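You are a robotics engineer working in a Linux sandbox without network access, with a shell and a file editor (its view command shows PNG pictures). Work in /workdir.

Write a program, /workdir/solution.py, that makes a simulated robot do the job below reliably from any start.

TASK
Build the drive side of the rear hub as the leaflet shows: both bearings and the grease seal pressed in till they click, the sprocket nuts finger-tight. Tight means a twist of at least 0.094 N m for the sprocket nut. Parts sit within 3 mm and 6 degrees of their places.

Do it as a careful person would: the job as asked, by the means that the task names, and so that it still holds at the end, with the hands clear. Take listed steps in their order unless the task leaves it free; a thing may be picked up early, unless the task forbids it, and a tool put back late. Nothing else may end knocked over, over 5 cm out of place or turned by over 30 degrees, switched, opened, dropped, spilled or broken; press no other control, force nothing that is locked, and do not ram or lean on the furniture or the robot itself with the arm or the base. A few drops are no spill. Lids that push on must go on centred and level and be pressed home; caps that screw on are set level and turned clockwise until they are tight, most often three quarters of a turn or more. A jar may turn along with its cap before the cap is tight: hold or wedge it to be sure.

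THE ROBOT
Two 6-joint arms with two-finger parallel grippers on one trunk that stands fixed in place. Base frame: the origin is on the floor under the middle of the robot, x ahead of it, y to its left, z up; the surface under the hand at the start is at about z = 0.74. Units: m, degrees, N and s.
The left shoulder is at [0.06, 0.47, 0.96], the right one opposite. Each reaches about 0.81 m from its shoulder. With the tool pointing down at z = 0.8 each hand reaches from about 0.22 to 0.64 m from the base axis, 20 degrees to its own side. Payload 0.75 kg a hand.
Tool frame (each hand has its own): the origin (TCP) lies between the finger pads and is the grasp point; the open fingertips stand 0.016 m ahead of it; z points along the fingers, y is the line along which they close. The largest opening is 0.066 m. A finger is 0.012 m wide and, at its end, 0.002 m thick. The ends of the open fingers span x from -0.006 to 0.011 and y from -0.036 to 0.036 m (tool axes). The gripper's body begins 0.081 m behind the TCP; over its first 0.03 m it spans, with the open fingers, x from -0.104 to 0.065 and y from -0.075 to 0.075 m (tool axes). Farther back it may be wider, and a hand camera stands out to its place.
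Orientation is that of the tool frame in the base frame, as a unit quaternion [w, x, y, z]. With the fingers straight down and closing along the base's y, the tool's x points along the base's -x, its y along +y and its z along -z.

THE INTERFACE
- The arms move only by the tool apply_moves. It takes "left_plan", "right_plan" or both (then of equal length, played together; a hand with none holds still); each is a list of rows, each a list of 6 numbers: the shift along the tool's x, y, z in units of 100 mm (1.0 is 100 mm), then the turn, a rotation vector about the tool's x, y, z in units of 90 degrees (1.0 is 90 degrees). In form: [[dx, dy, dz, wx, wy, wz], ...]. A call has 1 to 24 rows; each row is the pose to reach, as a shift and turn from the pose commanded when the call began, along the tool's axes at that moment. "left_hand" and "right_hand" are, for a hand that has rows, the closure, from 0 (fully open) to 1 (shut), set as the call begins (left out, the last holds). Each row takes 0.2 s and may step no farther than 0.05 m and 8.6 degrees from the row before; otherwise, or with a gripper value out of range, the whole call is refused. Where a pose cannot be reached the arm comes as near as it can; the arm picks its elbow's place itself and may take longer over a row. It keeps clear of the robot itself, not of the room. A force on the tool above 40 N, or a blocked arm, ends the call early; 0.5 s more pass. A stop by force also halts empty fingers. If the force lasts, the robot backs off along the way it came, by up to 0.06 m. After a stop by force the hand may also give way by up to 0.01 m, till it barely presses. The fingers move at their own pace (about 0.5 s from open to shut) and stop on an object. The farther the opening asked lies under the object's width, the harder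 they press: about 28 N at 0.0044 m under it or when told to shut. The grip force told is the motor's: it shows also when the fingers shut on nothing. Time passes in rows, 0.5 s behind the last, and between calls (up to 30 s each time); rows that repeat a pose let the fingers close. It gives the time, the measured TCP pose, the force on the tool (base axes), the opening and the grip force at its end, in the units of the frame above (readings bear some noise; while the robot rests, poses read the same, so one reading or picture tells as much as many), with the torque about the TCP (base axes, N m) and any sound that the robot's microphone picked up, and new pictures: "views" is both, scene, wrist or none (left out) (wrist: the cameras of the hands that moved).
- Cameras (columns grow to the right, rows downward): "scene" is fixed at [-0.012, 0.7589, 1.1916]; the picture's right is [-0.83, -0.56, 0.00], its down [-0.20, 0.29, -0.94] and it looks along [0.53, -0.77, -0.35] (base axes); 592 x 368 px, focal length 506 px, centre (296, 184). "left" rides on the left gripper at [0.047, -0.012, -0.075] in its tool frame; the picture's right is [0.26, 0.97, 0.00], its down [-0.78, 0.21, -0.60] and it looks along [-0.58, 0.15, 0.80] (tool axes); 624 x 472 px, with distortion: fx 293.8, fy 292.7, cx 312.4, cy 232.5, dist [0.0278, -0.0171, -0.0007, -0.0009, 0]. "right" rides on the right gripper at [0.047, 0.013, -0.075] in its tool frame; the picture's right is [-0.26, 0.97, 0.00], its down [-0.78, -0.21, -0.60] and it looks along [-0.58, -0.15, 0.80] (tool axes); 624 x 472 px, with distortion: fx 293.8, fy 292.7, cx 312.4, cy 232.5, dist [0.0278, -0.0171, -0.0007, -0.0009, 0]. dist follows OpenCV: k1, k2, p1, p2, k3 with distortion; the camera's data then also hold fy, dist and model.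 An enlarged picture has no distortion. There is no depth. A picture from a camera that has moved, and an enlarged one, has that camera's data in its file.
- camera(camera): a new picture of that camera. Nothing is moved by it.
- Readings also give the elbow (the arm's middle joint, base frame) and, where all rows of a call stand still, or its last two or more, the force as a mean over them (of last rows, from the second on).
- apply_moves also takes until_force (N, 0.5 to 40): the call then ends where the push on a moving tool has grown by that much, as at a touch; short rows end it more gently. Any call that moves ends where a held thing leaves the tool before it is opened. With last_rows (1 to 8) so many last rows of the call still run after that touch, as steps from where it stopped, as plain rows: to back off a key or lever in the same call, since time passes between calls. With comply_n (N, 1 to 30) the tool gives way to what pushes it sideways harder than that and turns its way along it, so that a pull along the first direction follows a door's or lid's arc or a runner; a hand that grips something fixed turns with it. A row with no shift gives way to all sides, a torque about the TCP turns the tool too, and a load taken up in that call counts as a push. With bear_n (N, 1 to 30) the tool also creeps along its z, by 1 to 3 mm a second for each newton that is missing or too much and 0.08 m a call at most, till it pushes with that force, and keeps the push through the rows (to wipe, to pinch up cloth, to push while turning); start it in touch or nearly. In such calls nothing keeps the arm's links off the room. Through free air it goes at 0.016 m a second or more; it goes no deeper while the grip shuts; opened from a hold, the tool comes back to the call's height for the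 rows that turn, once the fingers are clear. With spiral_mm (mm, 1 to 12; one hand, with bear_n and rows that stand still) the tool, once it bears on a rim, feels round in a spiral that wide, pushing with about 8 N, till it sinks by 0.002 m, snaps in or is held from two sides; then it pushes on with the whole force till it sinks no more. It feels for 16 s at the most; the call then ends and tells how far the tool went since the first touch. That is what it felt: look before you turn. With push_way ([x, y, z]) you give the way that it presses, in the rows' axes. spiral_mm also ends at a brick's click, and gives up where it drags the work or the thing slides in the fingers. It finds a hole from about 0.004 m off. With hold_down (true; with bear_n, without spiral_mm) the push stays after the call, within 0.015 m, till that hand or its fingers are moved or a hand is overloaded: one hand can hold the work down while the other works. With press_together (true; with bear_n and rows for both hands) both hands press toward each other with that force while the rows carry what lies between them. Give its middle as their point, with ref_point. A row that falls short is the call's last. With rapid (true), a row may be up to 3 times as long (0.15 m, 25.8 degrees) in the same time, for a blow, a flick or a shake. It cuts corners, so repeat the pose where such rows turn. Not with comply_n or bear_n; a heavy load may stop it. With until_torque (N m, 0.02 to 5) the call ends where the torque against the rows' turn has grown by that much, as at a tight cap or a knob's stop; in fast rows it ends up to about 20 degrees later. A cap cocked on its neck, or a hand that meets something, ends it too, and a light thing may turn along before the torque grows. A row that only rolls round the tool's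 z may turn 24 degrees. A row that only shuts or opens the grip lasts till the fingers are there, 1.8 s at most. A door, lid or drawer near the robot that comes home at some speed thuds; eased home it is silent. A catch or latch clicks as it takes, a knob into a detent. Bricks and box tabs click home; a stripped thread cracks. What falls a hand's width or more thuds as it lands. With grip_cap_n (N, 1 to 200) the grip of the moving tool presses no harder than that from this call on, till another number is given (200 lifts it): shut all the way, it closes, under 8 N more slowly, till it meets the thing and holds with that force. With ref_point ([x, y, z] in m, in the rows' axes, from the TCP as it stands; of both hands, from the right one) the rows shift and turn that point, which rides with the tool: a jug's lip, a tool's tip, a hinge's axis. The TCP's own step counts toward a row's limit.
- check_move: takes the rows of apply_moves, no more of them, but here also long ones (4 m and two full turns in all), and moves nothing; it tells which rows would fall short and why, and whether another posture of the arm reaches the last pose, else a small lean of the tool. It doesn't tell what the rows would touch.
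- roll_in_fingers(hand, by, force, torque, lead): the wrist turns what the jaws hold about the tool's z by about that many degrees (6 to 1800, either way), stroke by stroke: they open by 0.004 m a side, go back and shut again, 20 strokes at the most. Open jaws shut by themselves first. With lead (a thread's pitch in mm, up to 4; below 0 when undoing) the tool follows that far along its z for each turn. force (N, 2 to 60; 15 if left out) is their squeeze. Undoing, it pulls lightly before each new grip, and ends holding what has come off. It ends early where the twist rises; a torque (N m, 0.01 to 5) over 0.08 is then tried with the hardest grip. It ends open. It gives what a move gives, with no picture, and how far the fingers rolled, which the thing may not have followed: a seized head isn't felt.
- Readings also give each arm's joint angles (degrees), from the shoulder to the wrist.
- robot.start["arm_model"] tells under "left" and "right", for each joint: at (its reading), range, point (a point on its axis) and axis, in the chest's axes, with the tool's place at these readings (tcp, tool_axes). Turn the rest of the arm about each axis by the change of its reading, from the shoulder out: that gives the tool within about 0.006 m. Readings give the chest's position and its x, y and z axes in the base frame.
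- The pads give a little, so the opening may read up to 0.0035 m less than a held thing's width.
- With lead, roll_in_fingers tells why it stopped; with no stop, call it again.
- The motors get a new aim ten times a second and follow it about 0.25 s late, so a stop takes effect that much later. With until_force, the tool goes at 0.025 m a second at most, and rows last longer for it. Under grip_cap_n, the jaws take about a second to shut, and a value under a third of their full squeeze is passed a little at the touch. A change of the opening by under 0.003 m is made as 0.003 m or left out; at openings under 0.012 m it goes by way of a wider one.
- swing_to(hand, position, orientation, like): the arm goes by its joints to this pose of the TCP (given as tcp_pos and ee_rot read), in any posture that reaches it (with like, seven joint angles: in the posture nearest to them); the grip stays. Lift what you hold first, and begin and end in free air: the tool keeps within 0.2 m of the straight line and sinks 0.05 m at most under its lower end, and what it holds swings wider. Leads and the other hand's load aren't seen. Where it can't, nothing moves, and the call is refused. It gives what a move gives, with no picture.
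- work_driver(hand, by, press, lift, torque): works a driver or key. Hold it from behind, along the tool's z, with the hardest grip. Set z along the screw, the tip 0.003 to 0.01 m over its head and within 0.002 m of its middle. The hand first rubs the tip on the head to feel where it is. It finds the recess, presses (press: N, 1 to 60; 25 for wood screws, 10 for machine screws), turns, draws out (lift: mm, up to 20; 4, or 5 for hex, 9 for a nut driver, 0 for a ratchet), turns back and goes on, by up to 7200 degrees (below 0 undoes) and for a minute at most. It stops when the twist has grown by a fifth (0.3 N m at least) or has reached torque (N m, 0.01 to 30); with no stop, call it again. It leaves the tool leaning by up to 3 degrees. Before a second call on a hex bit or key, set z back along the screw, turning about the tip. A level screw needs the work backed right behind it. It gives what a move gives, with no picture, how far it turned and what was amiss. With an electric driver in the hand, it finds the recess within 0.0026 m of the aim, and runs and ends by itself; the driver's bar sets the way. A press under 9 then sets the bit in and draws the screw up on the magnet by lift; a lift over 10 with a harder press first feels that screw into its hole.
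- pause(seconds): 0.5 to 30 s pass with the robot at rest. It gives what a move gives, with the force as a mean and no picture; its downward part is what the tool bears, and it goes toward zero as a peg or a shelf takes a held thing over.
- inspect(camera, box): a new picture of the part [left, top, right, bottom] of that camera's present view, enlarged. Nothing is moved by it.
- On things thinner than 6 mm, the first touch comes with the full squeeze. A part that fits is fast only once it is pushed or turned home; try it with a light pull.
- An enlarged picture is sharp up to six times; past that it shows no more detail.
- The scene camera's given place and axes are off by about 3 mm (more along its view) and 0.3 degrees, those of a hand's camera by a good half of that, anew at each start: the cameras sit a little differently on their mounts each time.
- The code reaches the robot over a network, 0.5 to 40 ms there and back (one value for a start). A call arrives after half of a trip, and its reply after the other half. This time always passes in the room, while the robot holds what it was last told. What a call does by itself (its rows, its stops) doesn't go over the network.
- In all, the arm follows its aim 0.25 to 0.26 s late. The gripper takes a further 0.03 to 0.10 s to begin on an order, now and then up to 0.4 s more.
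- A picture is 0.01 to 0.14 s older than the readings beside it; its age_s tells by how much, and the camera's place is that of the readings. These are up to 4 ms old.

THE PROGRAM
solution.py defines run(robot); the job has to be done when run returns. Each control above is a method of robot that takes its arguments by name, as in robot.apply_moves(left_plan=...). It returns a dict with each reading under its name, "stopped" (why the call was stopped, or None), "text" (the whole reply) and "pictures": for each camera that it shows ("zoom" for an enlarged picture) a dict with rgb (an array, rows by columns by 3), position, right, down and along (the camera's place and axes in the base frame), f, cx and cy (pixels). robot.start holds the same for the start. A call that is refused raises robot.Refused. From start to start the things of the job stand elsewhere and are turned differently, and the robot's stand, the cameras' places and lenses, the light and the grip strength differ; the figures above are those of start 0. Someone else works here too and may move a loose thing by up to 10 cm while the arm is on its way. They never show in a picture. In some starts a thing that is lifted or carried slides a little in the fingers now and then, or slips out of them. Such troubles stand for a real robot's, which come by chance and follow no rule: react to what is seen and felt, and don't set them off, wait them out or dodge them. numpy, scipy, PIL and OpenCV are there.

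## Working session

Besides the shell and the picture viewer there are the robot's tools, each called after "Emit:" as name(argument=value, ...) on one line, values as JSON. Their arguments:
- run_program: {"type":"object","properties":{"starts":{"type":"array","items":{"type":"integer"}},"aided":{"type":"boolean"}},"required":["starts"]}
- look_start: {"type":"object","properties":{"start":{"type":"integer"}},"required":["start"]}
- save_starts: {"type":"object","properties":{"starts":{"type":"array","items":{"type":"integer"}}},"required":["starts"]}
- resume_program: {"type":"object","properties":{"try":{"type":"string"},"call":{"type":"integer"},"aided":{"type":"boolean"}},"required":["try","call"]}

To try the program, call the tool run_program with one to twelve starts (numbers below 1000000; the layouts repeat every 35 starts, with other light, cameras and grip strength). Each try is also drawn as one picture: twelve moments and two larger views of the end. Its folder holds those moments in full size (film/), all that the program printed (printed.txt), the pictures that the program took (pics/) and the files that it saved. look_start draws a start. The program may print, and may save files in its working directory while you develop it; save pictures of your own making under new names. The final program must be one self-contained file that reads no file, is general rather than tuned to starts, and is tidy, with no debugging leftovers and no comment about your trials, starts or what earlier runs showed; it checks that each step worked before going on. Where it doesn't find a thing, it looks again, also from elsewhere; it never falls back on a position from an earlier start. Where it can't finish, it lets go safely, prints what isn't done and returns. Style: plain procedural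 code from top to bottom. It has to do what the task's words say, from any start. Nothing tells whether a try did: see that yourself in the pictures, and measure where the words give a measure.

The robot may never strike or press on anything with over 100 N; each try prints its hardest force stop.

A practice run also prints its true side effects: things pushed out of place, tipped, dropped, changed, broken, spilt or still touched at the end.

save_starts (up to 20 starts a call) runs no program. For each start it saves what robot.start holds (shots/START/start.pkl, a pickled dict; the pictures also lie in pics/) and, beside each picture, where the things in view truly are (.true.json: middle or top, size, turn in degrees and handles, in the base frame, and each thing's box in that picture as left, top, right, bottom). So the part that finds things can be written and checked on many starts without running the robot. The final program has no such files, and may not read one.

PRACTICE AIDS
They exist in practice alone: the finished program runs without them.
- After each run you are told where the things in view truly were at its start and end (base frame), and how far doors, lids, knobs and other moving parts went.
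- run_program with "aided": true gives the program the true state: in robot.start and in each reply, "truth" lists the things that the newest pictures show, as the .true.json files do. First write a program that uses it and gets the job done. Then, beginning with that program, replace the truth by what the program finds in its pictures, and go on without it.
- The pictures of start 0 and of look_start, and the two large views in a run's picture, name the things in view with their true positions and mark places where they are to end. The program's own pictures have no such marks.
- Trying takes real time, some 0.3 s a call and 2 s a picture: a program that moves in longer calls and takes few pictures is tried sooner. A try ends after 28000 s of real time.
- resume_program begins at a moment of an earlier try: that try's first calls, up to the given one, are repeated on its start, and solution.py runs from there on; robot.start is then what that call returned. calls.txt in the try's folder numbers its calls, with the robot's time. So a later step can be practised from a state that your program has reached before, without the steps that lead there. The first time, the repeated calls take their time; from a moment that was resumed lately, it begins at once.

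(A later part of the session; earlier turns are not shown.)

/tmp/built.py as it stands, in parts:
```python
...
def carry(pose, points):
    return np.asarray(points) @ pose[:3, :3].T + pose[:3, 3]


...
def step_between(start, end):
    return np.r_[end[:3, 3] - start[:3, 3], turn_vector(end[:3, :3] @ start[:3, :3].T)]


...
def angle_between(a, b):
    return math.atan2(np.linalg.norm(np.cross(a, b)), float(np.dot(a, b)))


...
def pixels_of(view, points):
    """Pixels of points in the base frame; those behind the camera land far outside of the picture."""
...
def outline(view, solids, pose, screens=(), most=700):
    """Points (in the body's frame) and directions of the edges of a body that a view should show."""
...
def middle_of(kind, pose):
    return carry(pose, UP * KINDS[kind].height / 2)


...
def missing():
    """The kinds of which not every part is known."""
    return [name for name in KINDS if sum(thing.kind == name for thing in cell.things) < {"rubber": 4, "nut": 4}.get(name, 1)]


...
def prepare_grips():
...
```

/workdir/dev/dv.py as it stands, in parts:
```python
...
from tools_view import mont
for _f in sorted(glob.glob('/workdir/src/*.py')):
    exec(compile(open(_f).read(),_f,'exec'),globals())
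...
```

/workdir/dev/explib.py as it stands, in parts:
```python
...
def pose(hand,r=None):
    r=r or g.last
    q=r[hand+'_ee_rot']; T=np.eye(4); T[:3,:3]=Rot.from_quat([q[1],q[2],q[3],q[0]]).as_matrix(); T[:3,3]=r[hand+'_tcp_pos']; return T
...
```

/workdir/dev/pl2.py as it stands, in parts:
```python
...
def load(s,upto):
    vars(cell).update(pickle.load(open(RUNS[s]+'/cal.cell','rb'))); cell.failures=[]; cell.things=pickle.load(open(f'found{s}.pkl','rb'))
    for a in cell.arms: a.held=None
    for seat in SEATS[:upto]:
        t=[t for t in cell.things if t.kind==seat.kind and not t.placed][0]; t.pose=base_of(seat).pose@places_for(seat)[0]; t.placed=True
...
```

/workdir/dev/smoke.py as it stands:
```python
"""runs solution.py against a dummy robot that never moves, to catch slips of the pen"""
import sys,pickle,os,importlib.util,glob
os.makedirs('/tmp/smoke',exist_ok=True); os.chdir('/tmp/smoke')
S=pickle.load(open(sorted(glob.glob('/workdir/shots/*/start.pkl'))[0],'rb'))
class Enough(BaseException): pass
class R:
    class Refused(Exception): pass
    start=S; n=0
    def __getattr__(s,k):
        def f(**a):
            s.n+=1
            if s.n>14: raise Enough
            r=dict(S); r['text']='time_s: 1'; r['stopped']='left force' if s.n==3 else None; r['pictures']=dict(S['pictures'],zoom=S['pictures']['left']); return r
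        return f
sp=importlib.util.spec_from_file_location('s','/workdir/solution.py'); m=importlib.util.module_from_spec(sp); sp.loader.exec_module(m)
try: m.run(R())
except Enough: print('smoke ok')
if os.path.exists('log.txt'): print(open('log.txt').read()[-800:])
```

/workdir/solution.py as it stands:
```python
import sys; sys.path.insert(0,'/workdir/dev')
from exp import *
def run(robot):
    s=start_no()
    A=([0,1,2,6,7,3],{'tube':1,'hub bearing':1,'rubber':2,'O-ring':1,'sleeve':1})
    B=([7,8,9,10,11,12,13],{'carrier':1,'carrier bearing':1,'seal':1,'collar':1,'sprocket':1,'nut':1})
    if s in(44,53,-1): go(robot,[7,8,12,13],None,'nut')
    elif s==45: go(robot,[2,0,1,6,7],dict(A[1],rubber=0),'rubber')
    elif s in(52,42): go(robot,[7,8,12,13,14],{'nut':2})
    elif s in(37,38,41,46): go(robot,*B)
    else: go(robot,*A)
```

```bash
cd /workdir; cat src/72_finding.py; cat dev/lg.sh; cat dev/m.py
```

```text
# ---------------------------------------------------------------- finding the loose parts

# Per paint: weights on the logarithms of red, green and blue that make it stand out, by how much it has to, and
# the parts that it may belong to.
PAINTS = {"red": ((1, -1, 0), 0.17, ("hub bearing", "seal")),
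          "yellow": ((0.5, 0.5, -1), 0.3, ("nut", "sleeve", "driver")),
          "blue": ((-1, 0, 1), 0.16, ("carrier bearing", "collar")),
          "green": ((-1, 1, 0), 0.12, ("O-ring",)),
          "dark": ((-1 / 3,) * 3, 0.22, ("rubber", "tube", "collar")),
          "bright": ((1 / 3,) * 3, 0.2, ("collar",))}
# The angles about their y axis by which parts may have fallen over.
FALLS = {"tube": (90,), "collar": (90,), "hub bearing": (90,), "carrier bearing": (90,), "seal": (90,),
         "sleeve": (106, 180), "nut": (90, 180), "rubber": (-90, -180)}
# The large parts show as circles: radius, height, and whether the edges there run along the circle or across it.
CIRCLES = {"sprocket": ((27.7, 5, 1), (68.5, 5, -1)), "carrier": ((62.5, 21, 1), (26.9, 38.4, 1), (20.2, 38.7, 1))}
PATCHES = [np.array([x, y, 0]) for k, y in enumerate((-0.36, -0.175, 0, 0.175, 0.35))
           for x in (-0.175, -0.025, 0.125)[::1 - 2 * (k % 2)]]


def tints_of(view, pixels):
    return np.log(sample(view.rgb, pixels).astype(np.float32) + 8)


def blobs_in(view, centre, reach, keenness):
    """Small patches of colour within reach of a point on the tray, as (paint, place), strongest first."""
    steps = np.arange(-reach - 50 * MM, reach + 50 * MM, MM)
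    ground = centre + np.stack(np.meshgrid(steps, steps, [0], indexing="ij"), -1)[:, :, 0]
    pixels = pixels_of(view, ground)
    tints, seen = cv2.GaussianBlur(tints_of(view, pixels), (0, 0), 0.8), in_sight(view, pixels)
    wanted = seen & (np.abs(ground - centre).max(-1) < reach) & (ground[..., 0] > TABLE_EDGE - 10 * MM)
    wanted &= (ground[..., 0] < 185 * MM) | (keenness > 1)
    blobs = []
    for paint, (weights, least, _) in PAINTS.items():
        tint = tints @ np.float32(weights)
        plain = np.max([cv2.morphologyEx(tint, cv2.MORPH_OPEN, np.ones(size)) for size in ((47, 47), (1, 95), (95, 1))], 0)
        strength = cv2.GaussianBlur((tint - plain) * seen, (0, 0), 3.5) * keenness / least
        peaks = wanted & (strength > 1) & (strength == cv2.dilate(strength, np.ones((21, 21))))
        blobs += [(value, paint, place) for value, place in zip(strength[peaks], ground[peaks])]
    return [blob[1:] for blob in sorted(blobs, key=lambda blob: -blob[0])]


def resting_poses(name, centre, reach):
    """The poses in which a large, flat part would come to rest with its middle over places round a point: on the bare
    tray, and on whatever is known to be there."""
    kind, step = KINDS[name], 3 * MM
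    count, rim = round(reach / step), math.ceil(kind.reach / step) + 1
    steps = np.arange(-count - rim, count + rim + 1) * step
    grid = centre * [1, 1, 0] + np.stack(np.meshgrid(steps, steps, [0], indexing="ij"), -1)[:, :, 0]
    ground = cv2.dilate(ground_under(grid.reshape(-1, 3), obstacles()).reshape(grid.shape[:2]), np.ones((2, 2)))
    underside = kind.skin[kind.skin[:, 2] < kind.spots[0, 2] - 1.5 * MM] - UP * kind.height / 2
    underside = underside[np.unique(np.round(underside / (7 * MM)), axis=0, return_index=True)[1]]
    leans = np.array([turn(heading(azimuth) * tilt * DEG) for tilt in (0, 5, 10, *range(17, 82, 7))
                      for azimuth in np.linspace(0, 2 * math.pi, min(1 + tilt, 30), endpoint=False)])
    heights = np.full((len(leans), 2 * count + 1, 2 * count + 1), -1.0)
    for height, lean in zip(heights, leans):
        points = underside @ lean.T
        for (i, j), z in zip(np.round(points[:, :2] / step).astype(int) + rim, points[:, 2]):
            np.maximum(height, ground[i:i + len(height), j:j + len(height)] - z, out=height)
    flat, propped = np.tile(np.eye(4), (2, heights[0].size, 1, 1))
    flat[:, :3, 3] = grid[rim:-rim, rim:-rim].reshape(-1, 3)
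    propped[:, :3, :3] = leans[heights.argmin(0).ravel()]
    propped[:, :3, 3] = flat[:, :3, 3] + heights.min(0).reshape(-1, 1) * UP
    return np.vstack([flat[propped[:, 2, 3] < kind.height / 2 + 25 * MM], propped @ pose_of(-UP * kind.height / 2)])


def circles_in(view, name, poses):
    """For poses of a large part, how well a picture shows its circles so. Seen edge on they tell little."""
    radial, axes, scores = spin(2, np.arange(0, 360, 11.25) * DEG)[:, :, 0], np.swapaxes(poses[:, :3, :3], 1, 2), 0.0
    for radius, height, sign in CIRCLES[name]:
        points = (radius * radial + height * UP) * MM @ axes + poses[:, None, :3, 3]
        pixels, normals = drawn(view, points, np.cross(UP, radial) @ axes, ORIGIN)
        scores += sign * agreement(view, pixels, normals, 2).mean(1) / len(CIRCLES[name])
    return scores * np.abs((poses[:, :3, 2] * unit(poses[:, :3, 3] - view.pose[:3, 3])).sum(1)) ** 0.6


def covered(bodies, points, eye):
    """Which points an eye cannot see for these bodies."""
    return np.any([hidden_by(solids, carry(inverse(pose), points), carry(inverse(pose), eye))
                   for solids, pose in bodies], 0)


def has_its_paint(view, name, pose, screens):
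    """Whether a part that lay so would stand out from its surroundings in its own colour."""
    kind, middle, eye = KINDS[name], middle_of(name, pose), view.pose[:3, 3]
    paints = [paint for paint, (_, _, names) in PAINTS.items() if name in names]
    if not paints:
        return True
    steps = np.linspace(-1, 1, 40) * (kind.reach + 4 * MM)
    points = middle + np.stack(np.meshgrid(steps, steps, [0.0]), -1).reshape(-1, 3) @ view.pose[:3, :3].T
    points = points[in_sight(view, pixels_of(view, points)) & ~covered(screens[1:], points, eye)]
    own = covered([(kind.solids, pose)], 2 * points - eye, eye)
    if own.sum() < 20 or own.all():
        return False
    weights, least, _ = PAINTS[paints[-1]]
    tints = tints_of(view, pixels_of(view, points))
    if paints == ["dark"] and np.ptp(np.median(tints[own], 0)) > 0.4:
        return False
    steel = name in ("hub bearing", "carrier bearing", "collar")
    contrast = np.quantile(tints[own] @ weights, 0.75 if steel else 0.4) - np.median(tints[~own] @ weights)
    return contrast > (-0.1 if name == "collar" else least)


def ground_under(points, bodies=None):
    """The height of the table, the tray or the work (or else of these bodies) under each point; the tray's very edges
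    don't count."""
    ground = floor_under(points, -1.5 * MM)
    for solids, pose in bodies or obstacles(*[thing for thing in cell.things if not thing.placed]):
        for solid in solids:
            hull = carry(pose, solid.points)[:, :2]
            near = np.flatnonzero(np.all((points[:, :2] > hull.min(0)) & (points[:, :2] < hull.max(0)), 1))
            if len(near):
                above = carry(inverse(pose), points[near] * [1, 1, 0] + UP)
                ground[near] = np.maximum(ground[near], 1 - first_hit(solid, above, np.tile(-pose[2, :3], (len(near), 1))))
    return ground


def grounded(view, name, pose, most=1.0):
    """Slide a part along the line of sight, by no more than `most`, to where it rests on what is under it."""
    ray = middle_of(name, pose) - view.pose[:3, 3]
    points = carry(pose, KINDS[name].skin)
    points = points[:, None] + np.array([[1, 1, 0], [-1, -1, 0], [1, -1, 0], [-1, 1, 0]]) * MM
    gaps = points[:, 0, 2] - ground_under(points.reshape(-1, 3)).reshape(-1, 4).min(1)
    gap = gaps[gaps > -most].min(initial=most)
    return shifted(pose, -ray / ray[2] * gap) if gap < most else pose


def lying(name, fall):
    """The rotation of a part that has fallen over by so many degrees; a nut falls on one of its flats."""
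    return spin(1, fall * DEG) @ spin(2, 30 * DEG * (name == "nut"))


def lies_of(name, fine):
    """The rotations in which a part can lie on a flat top, for each side that it can lie on."""
    kind = KINDS[name]
    upright = spin(2, np.arange(0, 360 / kind.folds, fine) * DEG if kind.folds else [0.0])
    anyhow = spin(2, np.arange(0, 180 if kind.flips else 360, fine) * DEG)
    return [upright] + [(upright if abs(fall) == 180 else anyhow) @ lying(name, fall) for fall in FALLS.get(name, ())]


def leans_at(name, place, keen):
    """The rotations in which a part can lean over a step in the ground at a place; in a keen search, on anything."""
    around, step = spin(2, np.arange(0, 360, 15) * DEG)[:, :, 0], 3 if KINDS[name].folds else 2
    heights = ground_under(place + around * (KINDS[name].reach + 4 * MM))
    leans = [axis * lean for axis in around[::step] for lean in range(15, 80, 7 * step)] if keen else []
    if np.ptp(heights) > 3 * MM:
        leans += [unit(np.cross(heights @ around, UP)) * lean for lean in (15, 27, 40)]
    return [[turn(lean * DEG) @ upright for upright in lies_of(name, 15)[0] for lean in leans]] if leans else []


def recognise(view, name, place, doubt, keen):
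    """The best fit of a part that rests at the height of a place, its middle within `doubt` of the sight line to it."""
    kind, screens, eye = KINDS[name], obstacles(), view.pose[:3, 3]
    scale = view.focal[0] / np.linalg.norm(place - eye)

    def best_of(rotations, tilt):
        poses = []
        for rotation in rotations:
            height = -((kind.skin - UP * kind.height / 2) @ rotation[2]).min()
            middle = on_level(view, pixels_of(view, place), place[2] + height)[0]
            poses.append(pose_of(middle, rotation) @ pose_of(-UP * kind.height / 2))

        def firm_for(pose):
            return firmness(np.array([8, 8, 4 + keen * tilt]) * MM, np.array([tilt, tilt, 12]) * DEG,
                            pivot=middle_of(name, pose) - pose[:3, 3])
        return best_fit(view, kind.solids, poses, firm_for, screens, doubt * scale, 3, 50 if doubt > 0.5 * kind.reach else 120)

    found = best_of(lies_of(name, 10)[0], 1)
    others = [(lies, 1) for lies in lies_of(name, 10)[1:]] + [(leans, 10) for leans in leans_at(name, place, keen)]
    for rotations, tilt in others:
        if found.share < 0.93:
            other = best_of(rotations, tilt)
            found = other if other.evidence > found.evidence + 0.015 * tilt * abs(found.evidence) else found
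    leaning = keen and 0.1 < abs(found.pose[2, 2]) < 0.99
    found.kind, found.pose, found.placed = name, grounded(view, name, found.pose, 4 * MM if leaning else 1.0), False
    twins = [pixels_of(view, middle_of(name, thing.pose)) for thing in cell.things + [found] if thing.kind == name]
    ghost = any(np.linalg.norm(twin - twins[-1]) < 0.5 * kind.reach * scale for twin in twins[:-1])
    if found.count < 40 or ghost or not has_its_paint(view, name, found.pose, screens):
        found.share, found.evidence = 0.0, -1.0
    return found


def gap_between(thing, other):
    points = carry(inverse(other.pose) @ thing.pose, KINDS[thing.kind].skin)
    return min(distance_to(solid, points).min() for solid in KINDS[other.kind].solids)


def overlaps(thing, others):
    """Whether a part would take up the room of one of some others."""
    return any(np.linalg.norm(middle_of(thing.kind, thing.pose) - middle_of(other.kind, other.pose)) < 8 * MM
               or gap_between(thing, other) < -3 * MM for other in others)


def missing():
    """The kinds of which not every part is known."""
    return [name for name in KINDS if sum(thing.kind == name for thing in cell.things) < {"rubber": 4, "nut": 4}.get(name, 1)]


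def sight_onto(view, place):
    """Where the line of sight to a place meets the table, the tray or a known thing, and whether it is a thing."""
    eye = view.pose[:3, 3]
    way = on_level(view, pixels_of(view, place), floor_under(place))[0] - eye
    hits = [first_hit(solid, carry(inverse(pose), eye[None]), (way @ pose[:3, :3])[None])[0]
            for solids, pose in obstacles() for solid in solids]
    return eye + way * min(1.0, *hits), min(hits[len(TRAY + PROPS):]) < 1


def fit_large(view, name, pose):
    """The best fit of a large part near a pose, turned anyhow about its axis."""
    middle = middle_of(name, pose)
    tilt = 3 if pose[2, 2] > 0.995 else 8

    def firm_for(start):
        return firmness(4 * MM, np.array([tilt, tilt, 12]) * DEG, start[:3, :3], middle - pose[:3, 3])
    found = best_fit(view, KINDS[name].solids, [pose @ pose_of(rotation=yaw) for yaw in lies_of(name, 3)[0]], firm_for,
                     obstacles(), 4 * MM * view.focal[0] / np.linalg.norm(middle - view.pose[:3, 3]), 3, 120)
    found.kind, found.pose, found.placed = name, grounded(view, name, found.pose, 6 * MM), False
    return found


def find_large(view, name, centre, reach, guesses=()):
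    """The best fit of a large part within reach of a point, tried where its circles show best."""
    poses, fits = resting_poses(name, centre, reach), [fit_large(view, name, pose) for pose in guesses]
    scores = circles_in(view, name, poses)
    while not fits or len(fits) < 4 and scores.max() > 0.12 and not any(found.share > 0.85 and found.evidence > 0.4
                                                                        for found in fits):
        best = poses[scores.argmax()]
        fits.append(fit_large(view, name, best))
        scores[np.linalg.norm(poses[:, :3, 3] - best[:3, 3], axis=1) < 12 * MM] = 0
    return max(fits, key=lambda found: found.evidence)


def search_large(arm, centre):
    """Look round a point for the sprocket and the carrier, and from close by at what may be them."""
    view = look(arm)
    for name in sorted(set(CIRCLES) & set(missing())):
        rough = find_large(view, name, centre, 0.18)
        middle = middle_of(name, rough.pose)
        if rough.evidence > 0.05 and look_down_on(arm, middle, 0.26):
            adopt(find_large(look(arm, middle, 0.095), name, middle, 0.02, [rough.pose]), 0.6)


def identify(arm, rough, keen, names=()):
    """Tell from an enlarged picture what lies where a part was roughly found, and how."""
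    middle, kind = middle_of(rough.kind, rough.pose), KINDS[rough.kind]
    view = look(arm, middle, kind.reach + 12 * MM)
    under = on_level(view, pixels_of(view, middle), carry(rough.pose, kind.skin)[:, 2].min())[0]
    rivals = [name for name in KINDS if name in names or 0.7 < KINDS[name].reach / kind.reach < 1.4]
    fits = [recognise(view, name, under, 0.4 * kind.reach, keen and name in missing()) for name in rivals]
    return max(fits, key=lambda found: found.evidence)


def search_patch(arm, centre, hopes, keenness):
    """Add to the hopes what looks like a missing small part round a point. A keen search also looks on top of things."""
    view, keen = look(arm, centre, 0.125), keenness > 1
    for paint, place in blobs_in(view, centre, 0.1, keenness):
        names, likely = PAINTS[paint][2], [hope for hope in hopes if hope.share > 0.75]
        place, on_thing = sight_onto(view, place)
        if on_thing and not keen or likely and covered([(KINDS[hope.kind].solids, hope.pose) for hope in likely],
                                                       place[None], view.pose[:3, 3])[0]:
            continue
        fits = [recognise(view, name, place, 0.9 * KINDS[name].reach, keen) for name in names if name in missing()]
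        rough = max(fits, key=lambda found: found.evidence, default=None)
        telling = keen and paint not in ("dark", "bright")
        if rough and rough.share > 0.45 and not overlaps(rough, likely + ([] if telling else cell.things)):
            found = identify(arm, rough, keen, names)
            if not adopt(found, 0.88) and found.share > 0.55:
                hopes.append(found)


def adopt(found, least):
    """Take a fit for a missing part if it is good enough and there is room for it. Tells whether it was taken."""
    good = found.share > least and found.kind in missing() and not overlaps(found, cell.things)
    if good:
        cell.things.append(found)
    return good


def arm_for(place):
    return min(cell.arms, key=lambda arm: np.linalg.norm(arm.true.shoulder - place) + 0.08 * arm.parked)


def search(names, places, keenness, slant=0.0):
    """Look round these places in turn until no part of these kinds is missing. What is left in doubt is then looked
    at from close by."""
    hopes = []
    for centre in places:
        wanted, arm = set(missing()) & set(names), arm_for(centre)
        if wanted & set(CIRCLES) and look_down_on(arm, centre, 0.3, slant):
            search_large(arm, centre)
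        if wanted - set(CIRCLES) and look_down_on(arm, centre, 0.3, slant):
            search_patch(arm, centre, hopes, keenness)
    for hope in sorted(hopes, key=lambda each: -each.share):
        if hope.kind in missing() and not overlaps(hope, cell.things):
            middle = middle_of(hope.kind, hope.pose)
            arm = arm_for(middle)
            close = identify(arm, hope, keenness > 1) if look_down_on(arm, middle, 0.18, 20 * DEG) else hope
            print('   doubt', hope.kind, round(hope.share, 2), np.round(middle / MM), '->', close.kind, round(close.share, 2), np.round(middle_of(close.kind, close.pose) / MM))  #D
            adopt(close if close.share > hope.share - 0.1 else hope, 0.62 if close.share > 0.5 else 0.8)


def search_again(names, near):
    """Look for missing parts of these kinds from some places outward, and then once more from other sides."""
    patches = sorted(PATCHES, key=lambda patch: np.linalg.norm(patch - near[0]))
    for places in ([place * [1, 1, 0] for place in near], patches[:4], patches[4:]):
        search(names, places, 1.2)
    search(names, [patch + np.array([20, 50, 0]) * MM for patch in patches], 1.7, 25 * DEG)


def find_again(thing):
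    """Forget where a part and those that touch it were, and look there and wherever it may have left the hand."""
    near, cell.mishaps = [middle_of(thing.kind, thing.pose)] + cell.mishaps[:2], []
    lost = [other for other in cell.things if other is thing or not other.placed and gap_between(thing, other) < 6 * MM]
    cell.things = [other for other in cell.things if not any(other is each for each in lost)]
    search_again([other.kind for other in lost], near)
#!/bin/bash
grep -v "^     at\|^   in \|^   rise\|^   nut \|^sprocket \[\|^carrier \[\|doubt\|^   twist\|^STOCK\|^   pressed\|^   centre" /workdir/runs/$1/log.txt | sed 's/apply_moves //; s/; the commanded pose.*//; s/(the readings are from after the stop)//; s/sim [0-9]* //; s/real [0-9]* //; s/ tilt [0-9]* [0-9]* w.*//; s/stopped in row [0-9]* //; s/the force on the tool passed its limit at/FORCE/; s/the held thing left the tool/LEFT/; s/  */ /g; s/\. / /g; s/\.\]/]/g; s/\[ /[/g; s/array//g;' | cut -c1-${2:-130}
import sys; sys.path.insert(0,'/workdir/dev')
from dv import *
run,w,cols=sys.argv[1],int(sys.argv[2]),int(sys.argv[3])
fs=[f for p in sys.argv[4:] for f in sorted(glob.glob(f'/workdir/runs/{run}/{p}.png'))]
ims=[]
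for f in fs:
    i=np.array(Image.open(f).convert('RGB')); i=cv2.resize((255*(i/255.)**0.8).astype(np.uint8),(w,w*i.shape[0]//i.shape[1]),interpolation=cv2.INTER_AREA)
    cv2.putText(i,os.path.basename(f)[:-4],(3,12),0,0.4,(255,255,0),1); ims.append(i)
mont(ims,cols,'/workdir/pics/m.png'); print(len(ims))
```

```bash
cd /workdir; for d in runs/068_*; do echo $d $(grep -c ^DONE $d/log.txt) $(grep "^DONE\|^FAILED" $d/log.txt | tail -1); done; nproc; df -h . | tail -1; du -sh runs
```

```text
runs/068_start37 10 FAILED seal sim 1315 real 2494 call 827
runs/068_start38 17 DONE nut sim 2167 real 4622 call 1308
runs/068_start40 12 FAILED sprocket sim 1344 real 2511 call 812
runs/068_start41 17 DONE nut sim 2284 real 4940 call 1376
runs/068_start42 17 DONE nut sim 2394 real 4770 call 1491
runs/068_start44 16 FAILED nut sim 2537 real 4758 call 1732
runs/068_start45 5 FAILED rubber sim 682 real 1748 call 355
runs/068_start46 17 DONE nut sim 2088 real 4412 call 1312
runs/068_start48 17 DONE nut sim 2242 real 4740 call 1421
runs/068_start52 12 FAILED sprocket sim 1642 real 2907 call 1028
runs/068_start53 16 FAILED nut sim 2491 real 4864 call 1565
runs/068_start54 17 DONE nut sim 2311 real 4907 call 1368
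2
/dev/vda        252G   17G   65G  21% /
15G	runs
```

```bash
cd /workdir; cat > dev/tracer.txt <<'EOF'


# ================================================================ development tracer
import contextlib, pickle, sys, time, traceback
from PIL import Image
np.set_printoptions(precision=4, suppress=True, linewidth=200, legacy='1.25')
LOG = SimpleNamespace(n=0, t0=time.time(), cap=CAP)
def r1(v, u=MM): return np.round(np.asarray(v) / u, 1).tolist()
def overlay(view, items):
    im = (255 * (view.rgb / 255.) ** 0.8).astype(np.uint8)
    for it in items:
        pts, tan = outline(view, it[0], it[1], it[2], most=3000)
        for u in pixels_of(view, carry(it[1], pts)):
            x, y = u
            if 0 <= x < im.shape[1] - 1 and 0 <= y < im.shape[0] - 1: im[int(round(y)), int(round(x))] = (255, 0, 0)
    return im
def save_view(view, name, **extra):
    Image.fromarray(view.rgb).save(name + '.png', compress_level=1)
    pickle.dump(dict(pose=view.pose, focal=view.focal, centre=view.centre, lens=view.lens, tool=view.tool, gap=view.gap, hand=view.arm.hand, joints=view.joints, mount=view.arm.mount, told=view.arm.told_mount, **extra), open(name + '.pkl', 'wb'))
def save_cell(name):
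    r = cell.robot; cell.calls = r.n; del cell.robot
    pickle.dump(vars(cell), open(name + '.cell', 'wb')); cell.robot = r
class Counting:
    def __init__(s, robot, n=0): s.r = robot; s.n = n; s.start = robot.start; s.Refused = robot.Refused; s.t = 0
    def snap(s, name):
        s.n += 1; Image.fromarray(np.asarray(s.r.camera(camera='scene')['pictures']['scene']['rgb'])).save(name + '.png')
    def __getattr__(s, k):
        f = getattr(s.r, k)
        def g(**a):
            if time.time() - LOG.t0 > LOG.cap:
                LOG.cap = 1e9
                raise ValueError('time cap')
            s.n += 1; r = f(**a); s.t = r.get('time_s', s.t)
            extra = [l for l in r.get('text', '').split('\n') if not any(l.startswith(p) for p in ('time_s', 'left_', 'right_', 'left joints', 'right joints', 'chest', 'picture', 'zoom', 'camera', 'stops so far')) and l.strip()]
            if (extra or r.get('stopped')) and k not in ('inspect', 'camera'):
                print('  !!', s.n, k, r.get('stopped') or ' | '.join(extra)[:160])
                if r.get('stopped') and 'left the tool' not in r['stopped'] or any('thud' in l for l in extra):
                    fr = sys._getframe(1); st = []
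                    while fr and len(st) < 8: st.append(fr.f_code.co_name); fr = fr.f_back
                    h = 'left' if 'left_plan' in a else 'right'
                    print('     at', st[2:], h, r[h + '_tcp_pos'], r[h + '_joint angles'], r[h + '_wrist_force'], r[h + '_finger_gap'])
                    s.snap(f'stop{s.n}')
            return r
        return g
fit0, fit_part0, take_stock0, find_again0, run0 = fit, fit_part, take_stock, find_again, run
def fit(view, solids, pose, firm, *a, **k):
    f = fit0(view, solids, pose, firm, *a, **k); who = sys._getframe(1).f_code.co_name
    if who in ('see_resting', 'see_held', 'register', 'see_placed', 'see_nut'):
        nm = ([n for n, K in KINDS.items() if K.solids is solids] + ['hub'])[0]; LOG.n += 1; d = step_between(pose, f.pose)
        open('fits.txt', 'a').write(f'  f{LOG.n:03d} c{cell.robot.n} {who} {nm} share {f.share:.2f} n{f.count} d {r1(d[:3])} {r1(d[3:], DEG)}\n')
        Image.fromarray(overlay(view, [(solids, f.pose, a[0] if a else ())])).save(f'f{LOG.n:03d}.png', compress_level=1); save_view(view, f'v{LOG.n:03d}', kind=nm, guess=pose, found=f.pose)
    return f
def clock(): return f'sim {cell.robot.t:.0f} real {time.time() - LOG.t0:.0f} call {cell.robot.n} f{LOG.n}'
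def told(x): return f'{x.kind} {np.round(middle_of(x.kind, x.pose) / MM).astype(int).tolist()} t{angle_between(x.pose[:3, 2], UP) / DEG:.0f} {x.share:.2f}'
def fit_part(s):
    ok = fit_part0(s); print('DONE' if ok else 'FAILED', s.kind, clock()); cell.k = getattr(cell, 'k', 0) + 1; save_cell(f's{cell.k - 1}'); return ok
def take_stock():
    ok = take_stock0(); print('STOCK', ok, 'missing', missing(), clock()); print(' | '.join(told(t) for t in cell.things[1:])); save_cell('stock'); return ok
def find_again(t):
    old = list(cell.things); find_again0(t)
    print('   refound', [told(x) for x in cell.things if not any(x is o for o in old)], clock())
def resumed(robot, path, a, b):
    vars(cell).update(pickle.load(open('/workdir/runs/' + path + '.cell', 'rb'))); cell.robot = Counting(robot, cell.calls); cell.k = a
    for arm in cell.arms: arm.read_mount = None
    prepare_grips()
    for s in SEATS[a:b]:
        if not fit_part(s): break
def run(robot):
    LOG.t0 = time.time()
    with open('log.txt', 'w', buffering=1) as f, contextlib.redirect_stdout(f):
        try: START
        except Exception: traceback.print_exc(file=f)
    L = open('log.txt').read().splitlines()
    print(f"real {time.time() - LOG.t0:.0f} done {sum(l.startswith('DONE') for l in L)} |", L[-1][:150] if L else '')
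EOF
cat > dev/mk.py <<'EOF'
"""self-contained debug build: python3 dev/mk.py [cap seconds] [run/sK a b]"""
import glob,sys
cap=sys.argv[1] if len(sys.argv)>1 else '6000'
start="resumed(robot, %r, %s, %s)"%tuple(sys.argv[2:5]) if len(sys.argv)>2 else 'run0(Counting(robot))'
body=''.join(open(f).read() for f in sorted(glob.glob('/workdir/src/*.py')))
open('/workdir/solution.py','w').write(open('/workdir/head.txt').read()+body+open('/workdir/dev/tracer.txt').read().replace('CAP',cap).replace('START',start))
EOF
python3 dev/mk.py 6000; cd dev; OMP_NUM_THREADS=1 python3 smoke.py; cd ..; dev/lg.sh 069_start53 | tail -30; grep -n "CHECK\|DONE" runs/069_start53/log.txt | head; cat dev/exp.py | head -60
```

```text
smoke ok
  !! 3 apply_moves left force
     at ['follow', 'travel', 'park', 'take_stock', 'take_stock', 'run'] right [0.282, -0.0599, 1.0854] [61.5, 24.6, 0.0, 50.4, 0.1, 105.7, 61.1] [0.5, 1.5, 0.3] 0.066

 dragged [([33.0, -194.0, 3.0], 0, -93.0)]
 refound ['sprocket [32.5, -194.7, 3.0] t0 0.94'] call 312
== free sprocket [32 -195 3] None ('right', ([1., 0., 0]), ([29., 50., 80., -10., 39., -146]))
 dragged [([50.0, -192.0, 3.0], 0, -92.0)]
 refound ['sprocket [49.7, -191.7, 3.1] t0 0.95'] call 326
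== free sprocket [50 -192 3] None ('right', ([1., 0., 0]), ([30., 55., 70., -14., 48., -120]))
 dragged [([67.0, -190.0, 3.0], 0, -91.0)]
 refound ['sprocket [67.2, -190.6, 3.1] t0 0.97'] call 341
== free sprocket [67 -191 3] None ('right', ([1., 0., 0]), ([21., 57., 66., 14., 49., 118]))
 dragged [([78.0, -186.0, 3.0], 0, -92.0)]
 refound ['sprocket [77.8, -186.7, 3.1] t0 0.92'] call 355
== free sprocket [78 -187 3] None ('right', ([1., 0., 0]), ([23., 57., 66., 8., 45., 147]))
 dragged [([92.0, -183.0, 3.0], 0, -93.0)]
 refound ['sprocket [92.1, -183.2, 3.1] t0 0.93'] call 368
== free sprocket [92 -183 3] None ('right', ([-0.2, 1 , 0 ]), ([28., 61., 57., -12., 54., -130]))
 dragged [([93.0, -180.0, 3.0], 0, -94.0)]
 refound ['sprocket [93.1, -180.4, 3.2] t0 0.94'] call 382
== free sprocket [93 -180 3] None ('right', ([-0.2, 1 , 0 ]), ([21., 63., 54., 14., 56., 113]))
 dragged [([92.0, -170.0, 3.0], 0, -94.0)]
 refound ['sprocket [92.7, -169.9, 3.2] t0 0.92'] call 396
== free sprocket [93 -170 3] None ('right', ([-0.9, 0.3, 0 ]), ([23., 61., 58., 9., 50., 142]))
 dragged [([86.0, -169.0, 3.0], 0, -93.0)]
 refound ['sprocket [86.3, -169.3, 3.1] t0 0.92'] call 409
== free sprocket [86 -169 3] None ('right', ([-1., 0., 0]), ([29., 58., 64., -10., 44., -152]))
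 dragged [([86.0, -169.0, 3.0], 0, -93.0)]
 refound ['sprocket [85.9, -169.4, 3.1] t0 0.94'] call 425
== free sprocket [86 -169 3] None ('right', ([-0.9, 0.3, 0 ]), ([22., 64., 52., 13., 60., 93]))
 dragged [([83.0, -168.0, 3.0], 0, -93.0)]
 refound ['sprocket [83.0, -168.4, 3.1] t0 0.95'] call 439
FAILED sprocket call 439
11:DONE sleeve sim 0 real 1230 call 164
16:DONE carrier sim 0 real 1291 call 194
from seq import *
import os,re
def start_no():
    m=re.search(r'start(\d+)',os.getcwd()); return int(m[1]) if m else -1
def with_drops(rng,todo):
    """let the held part go somewhere on its way, as often as todo says for its kind"""
    t0=dv.travel
    def travel(arm,goal,**o):
        if arm.held and todo.get(arm.held.kind,0)>0 and sys._getframe(1).f_code.co_name in('set_down','put_on_tray') and dv.holds(arm):
            kind=arm.held.kind; todo[kind]-=1
            path=dv.spaced(arm,dv.route(arm,goal),.042); k=int(rng.uniform(.1,1)*len(path))
            if k: dv.follow(arm,path[:k])
            at=carry(tool_of(arm),TIP)
            dv.follow(arm,path[k:k+1] or [arm.joints],**dv.open_to(arm,min(.066,arm.gap+.012))); cell.mishaps.append(carry(tool_of(arm),TIP))
            ok=t0(arm,goal,**o); dv.grip(arm,0)
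            cell.robot.snap(f'drop{cell.robot.n}')
            print('  DROP',kind,cell.robot.n-1,f'{k}/{len(path)} at',np.round(at/MM),'truth',truth_now(kind,cell.H))
            return ok
        return t0(arm,goal,**o)
    dv.travel=travel
def prefer_behind(kind):
    lp=dv.loose_parts
    def loose_parts(seat):
        L=lp(seat)
        if seat.kind==kind and L and not any(t.placed and t.kind==kind for t in cell.things): return [max(L,key=lambda t:t.pose[0,3])]
        return L
    dv.loose_parts=loose_parts
    d0=dv.drag
    def drag(thing,*a):
        d0(thing,*a); dv.look(a[0]); print('  dragged',truth_now(thing.kind,cell.H))
    dv.drag=drag
def go(robot,seats,drops=None,behind=None,limit=3300):
  with quiet():
    r=Counting(robot); trace(); LOG.settles=LOG.grips=False; LOG.callers={'see_resting','see_held','register','see_placed','see_nut'}; watch(r)
    T0=time.time(); dv.set_up(r); dv.prepare_grips()
    try: cell.H=hub_truth(robot.start['truth'])
    except Exception: cell.H=np.zeros(3)
    if drops: with_drops(np.random.default_rng(start_no()),dict(drops))
    if behind: prefer_behind(behind)
    if dv.take_stock():
        for k in seats:
            if time.time()-T0>limit: break
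            if not dv.fit_part(SEATS[k]) and k in(8,12): break
```

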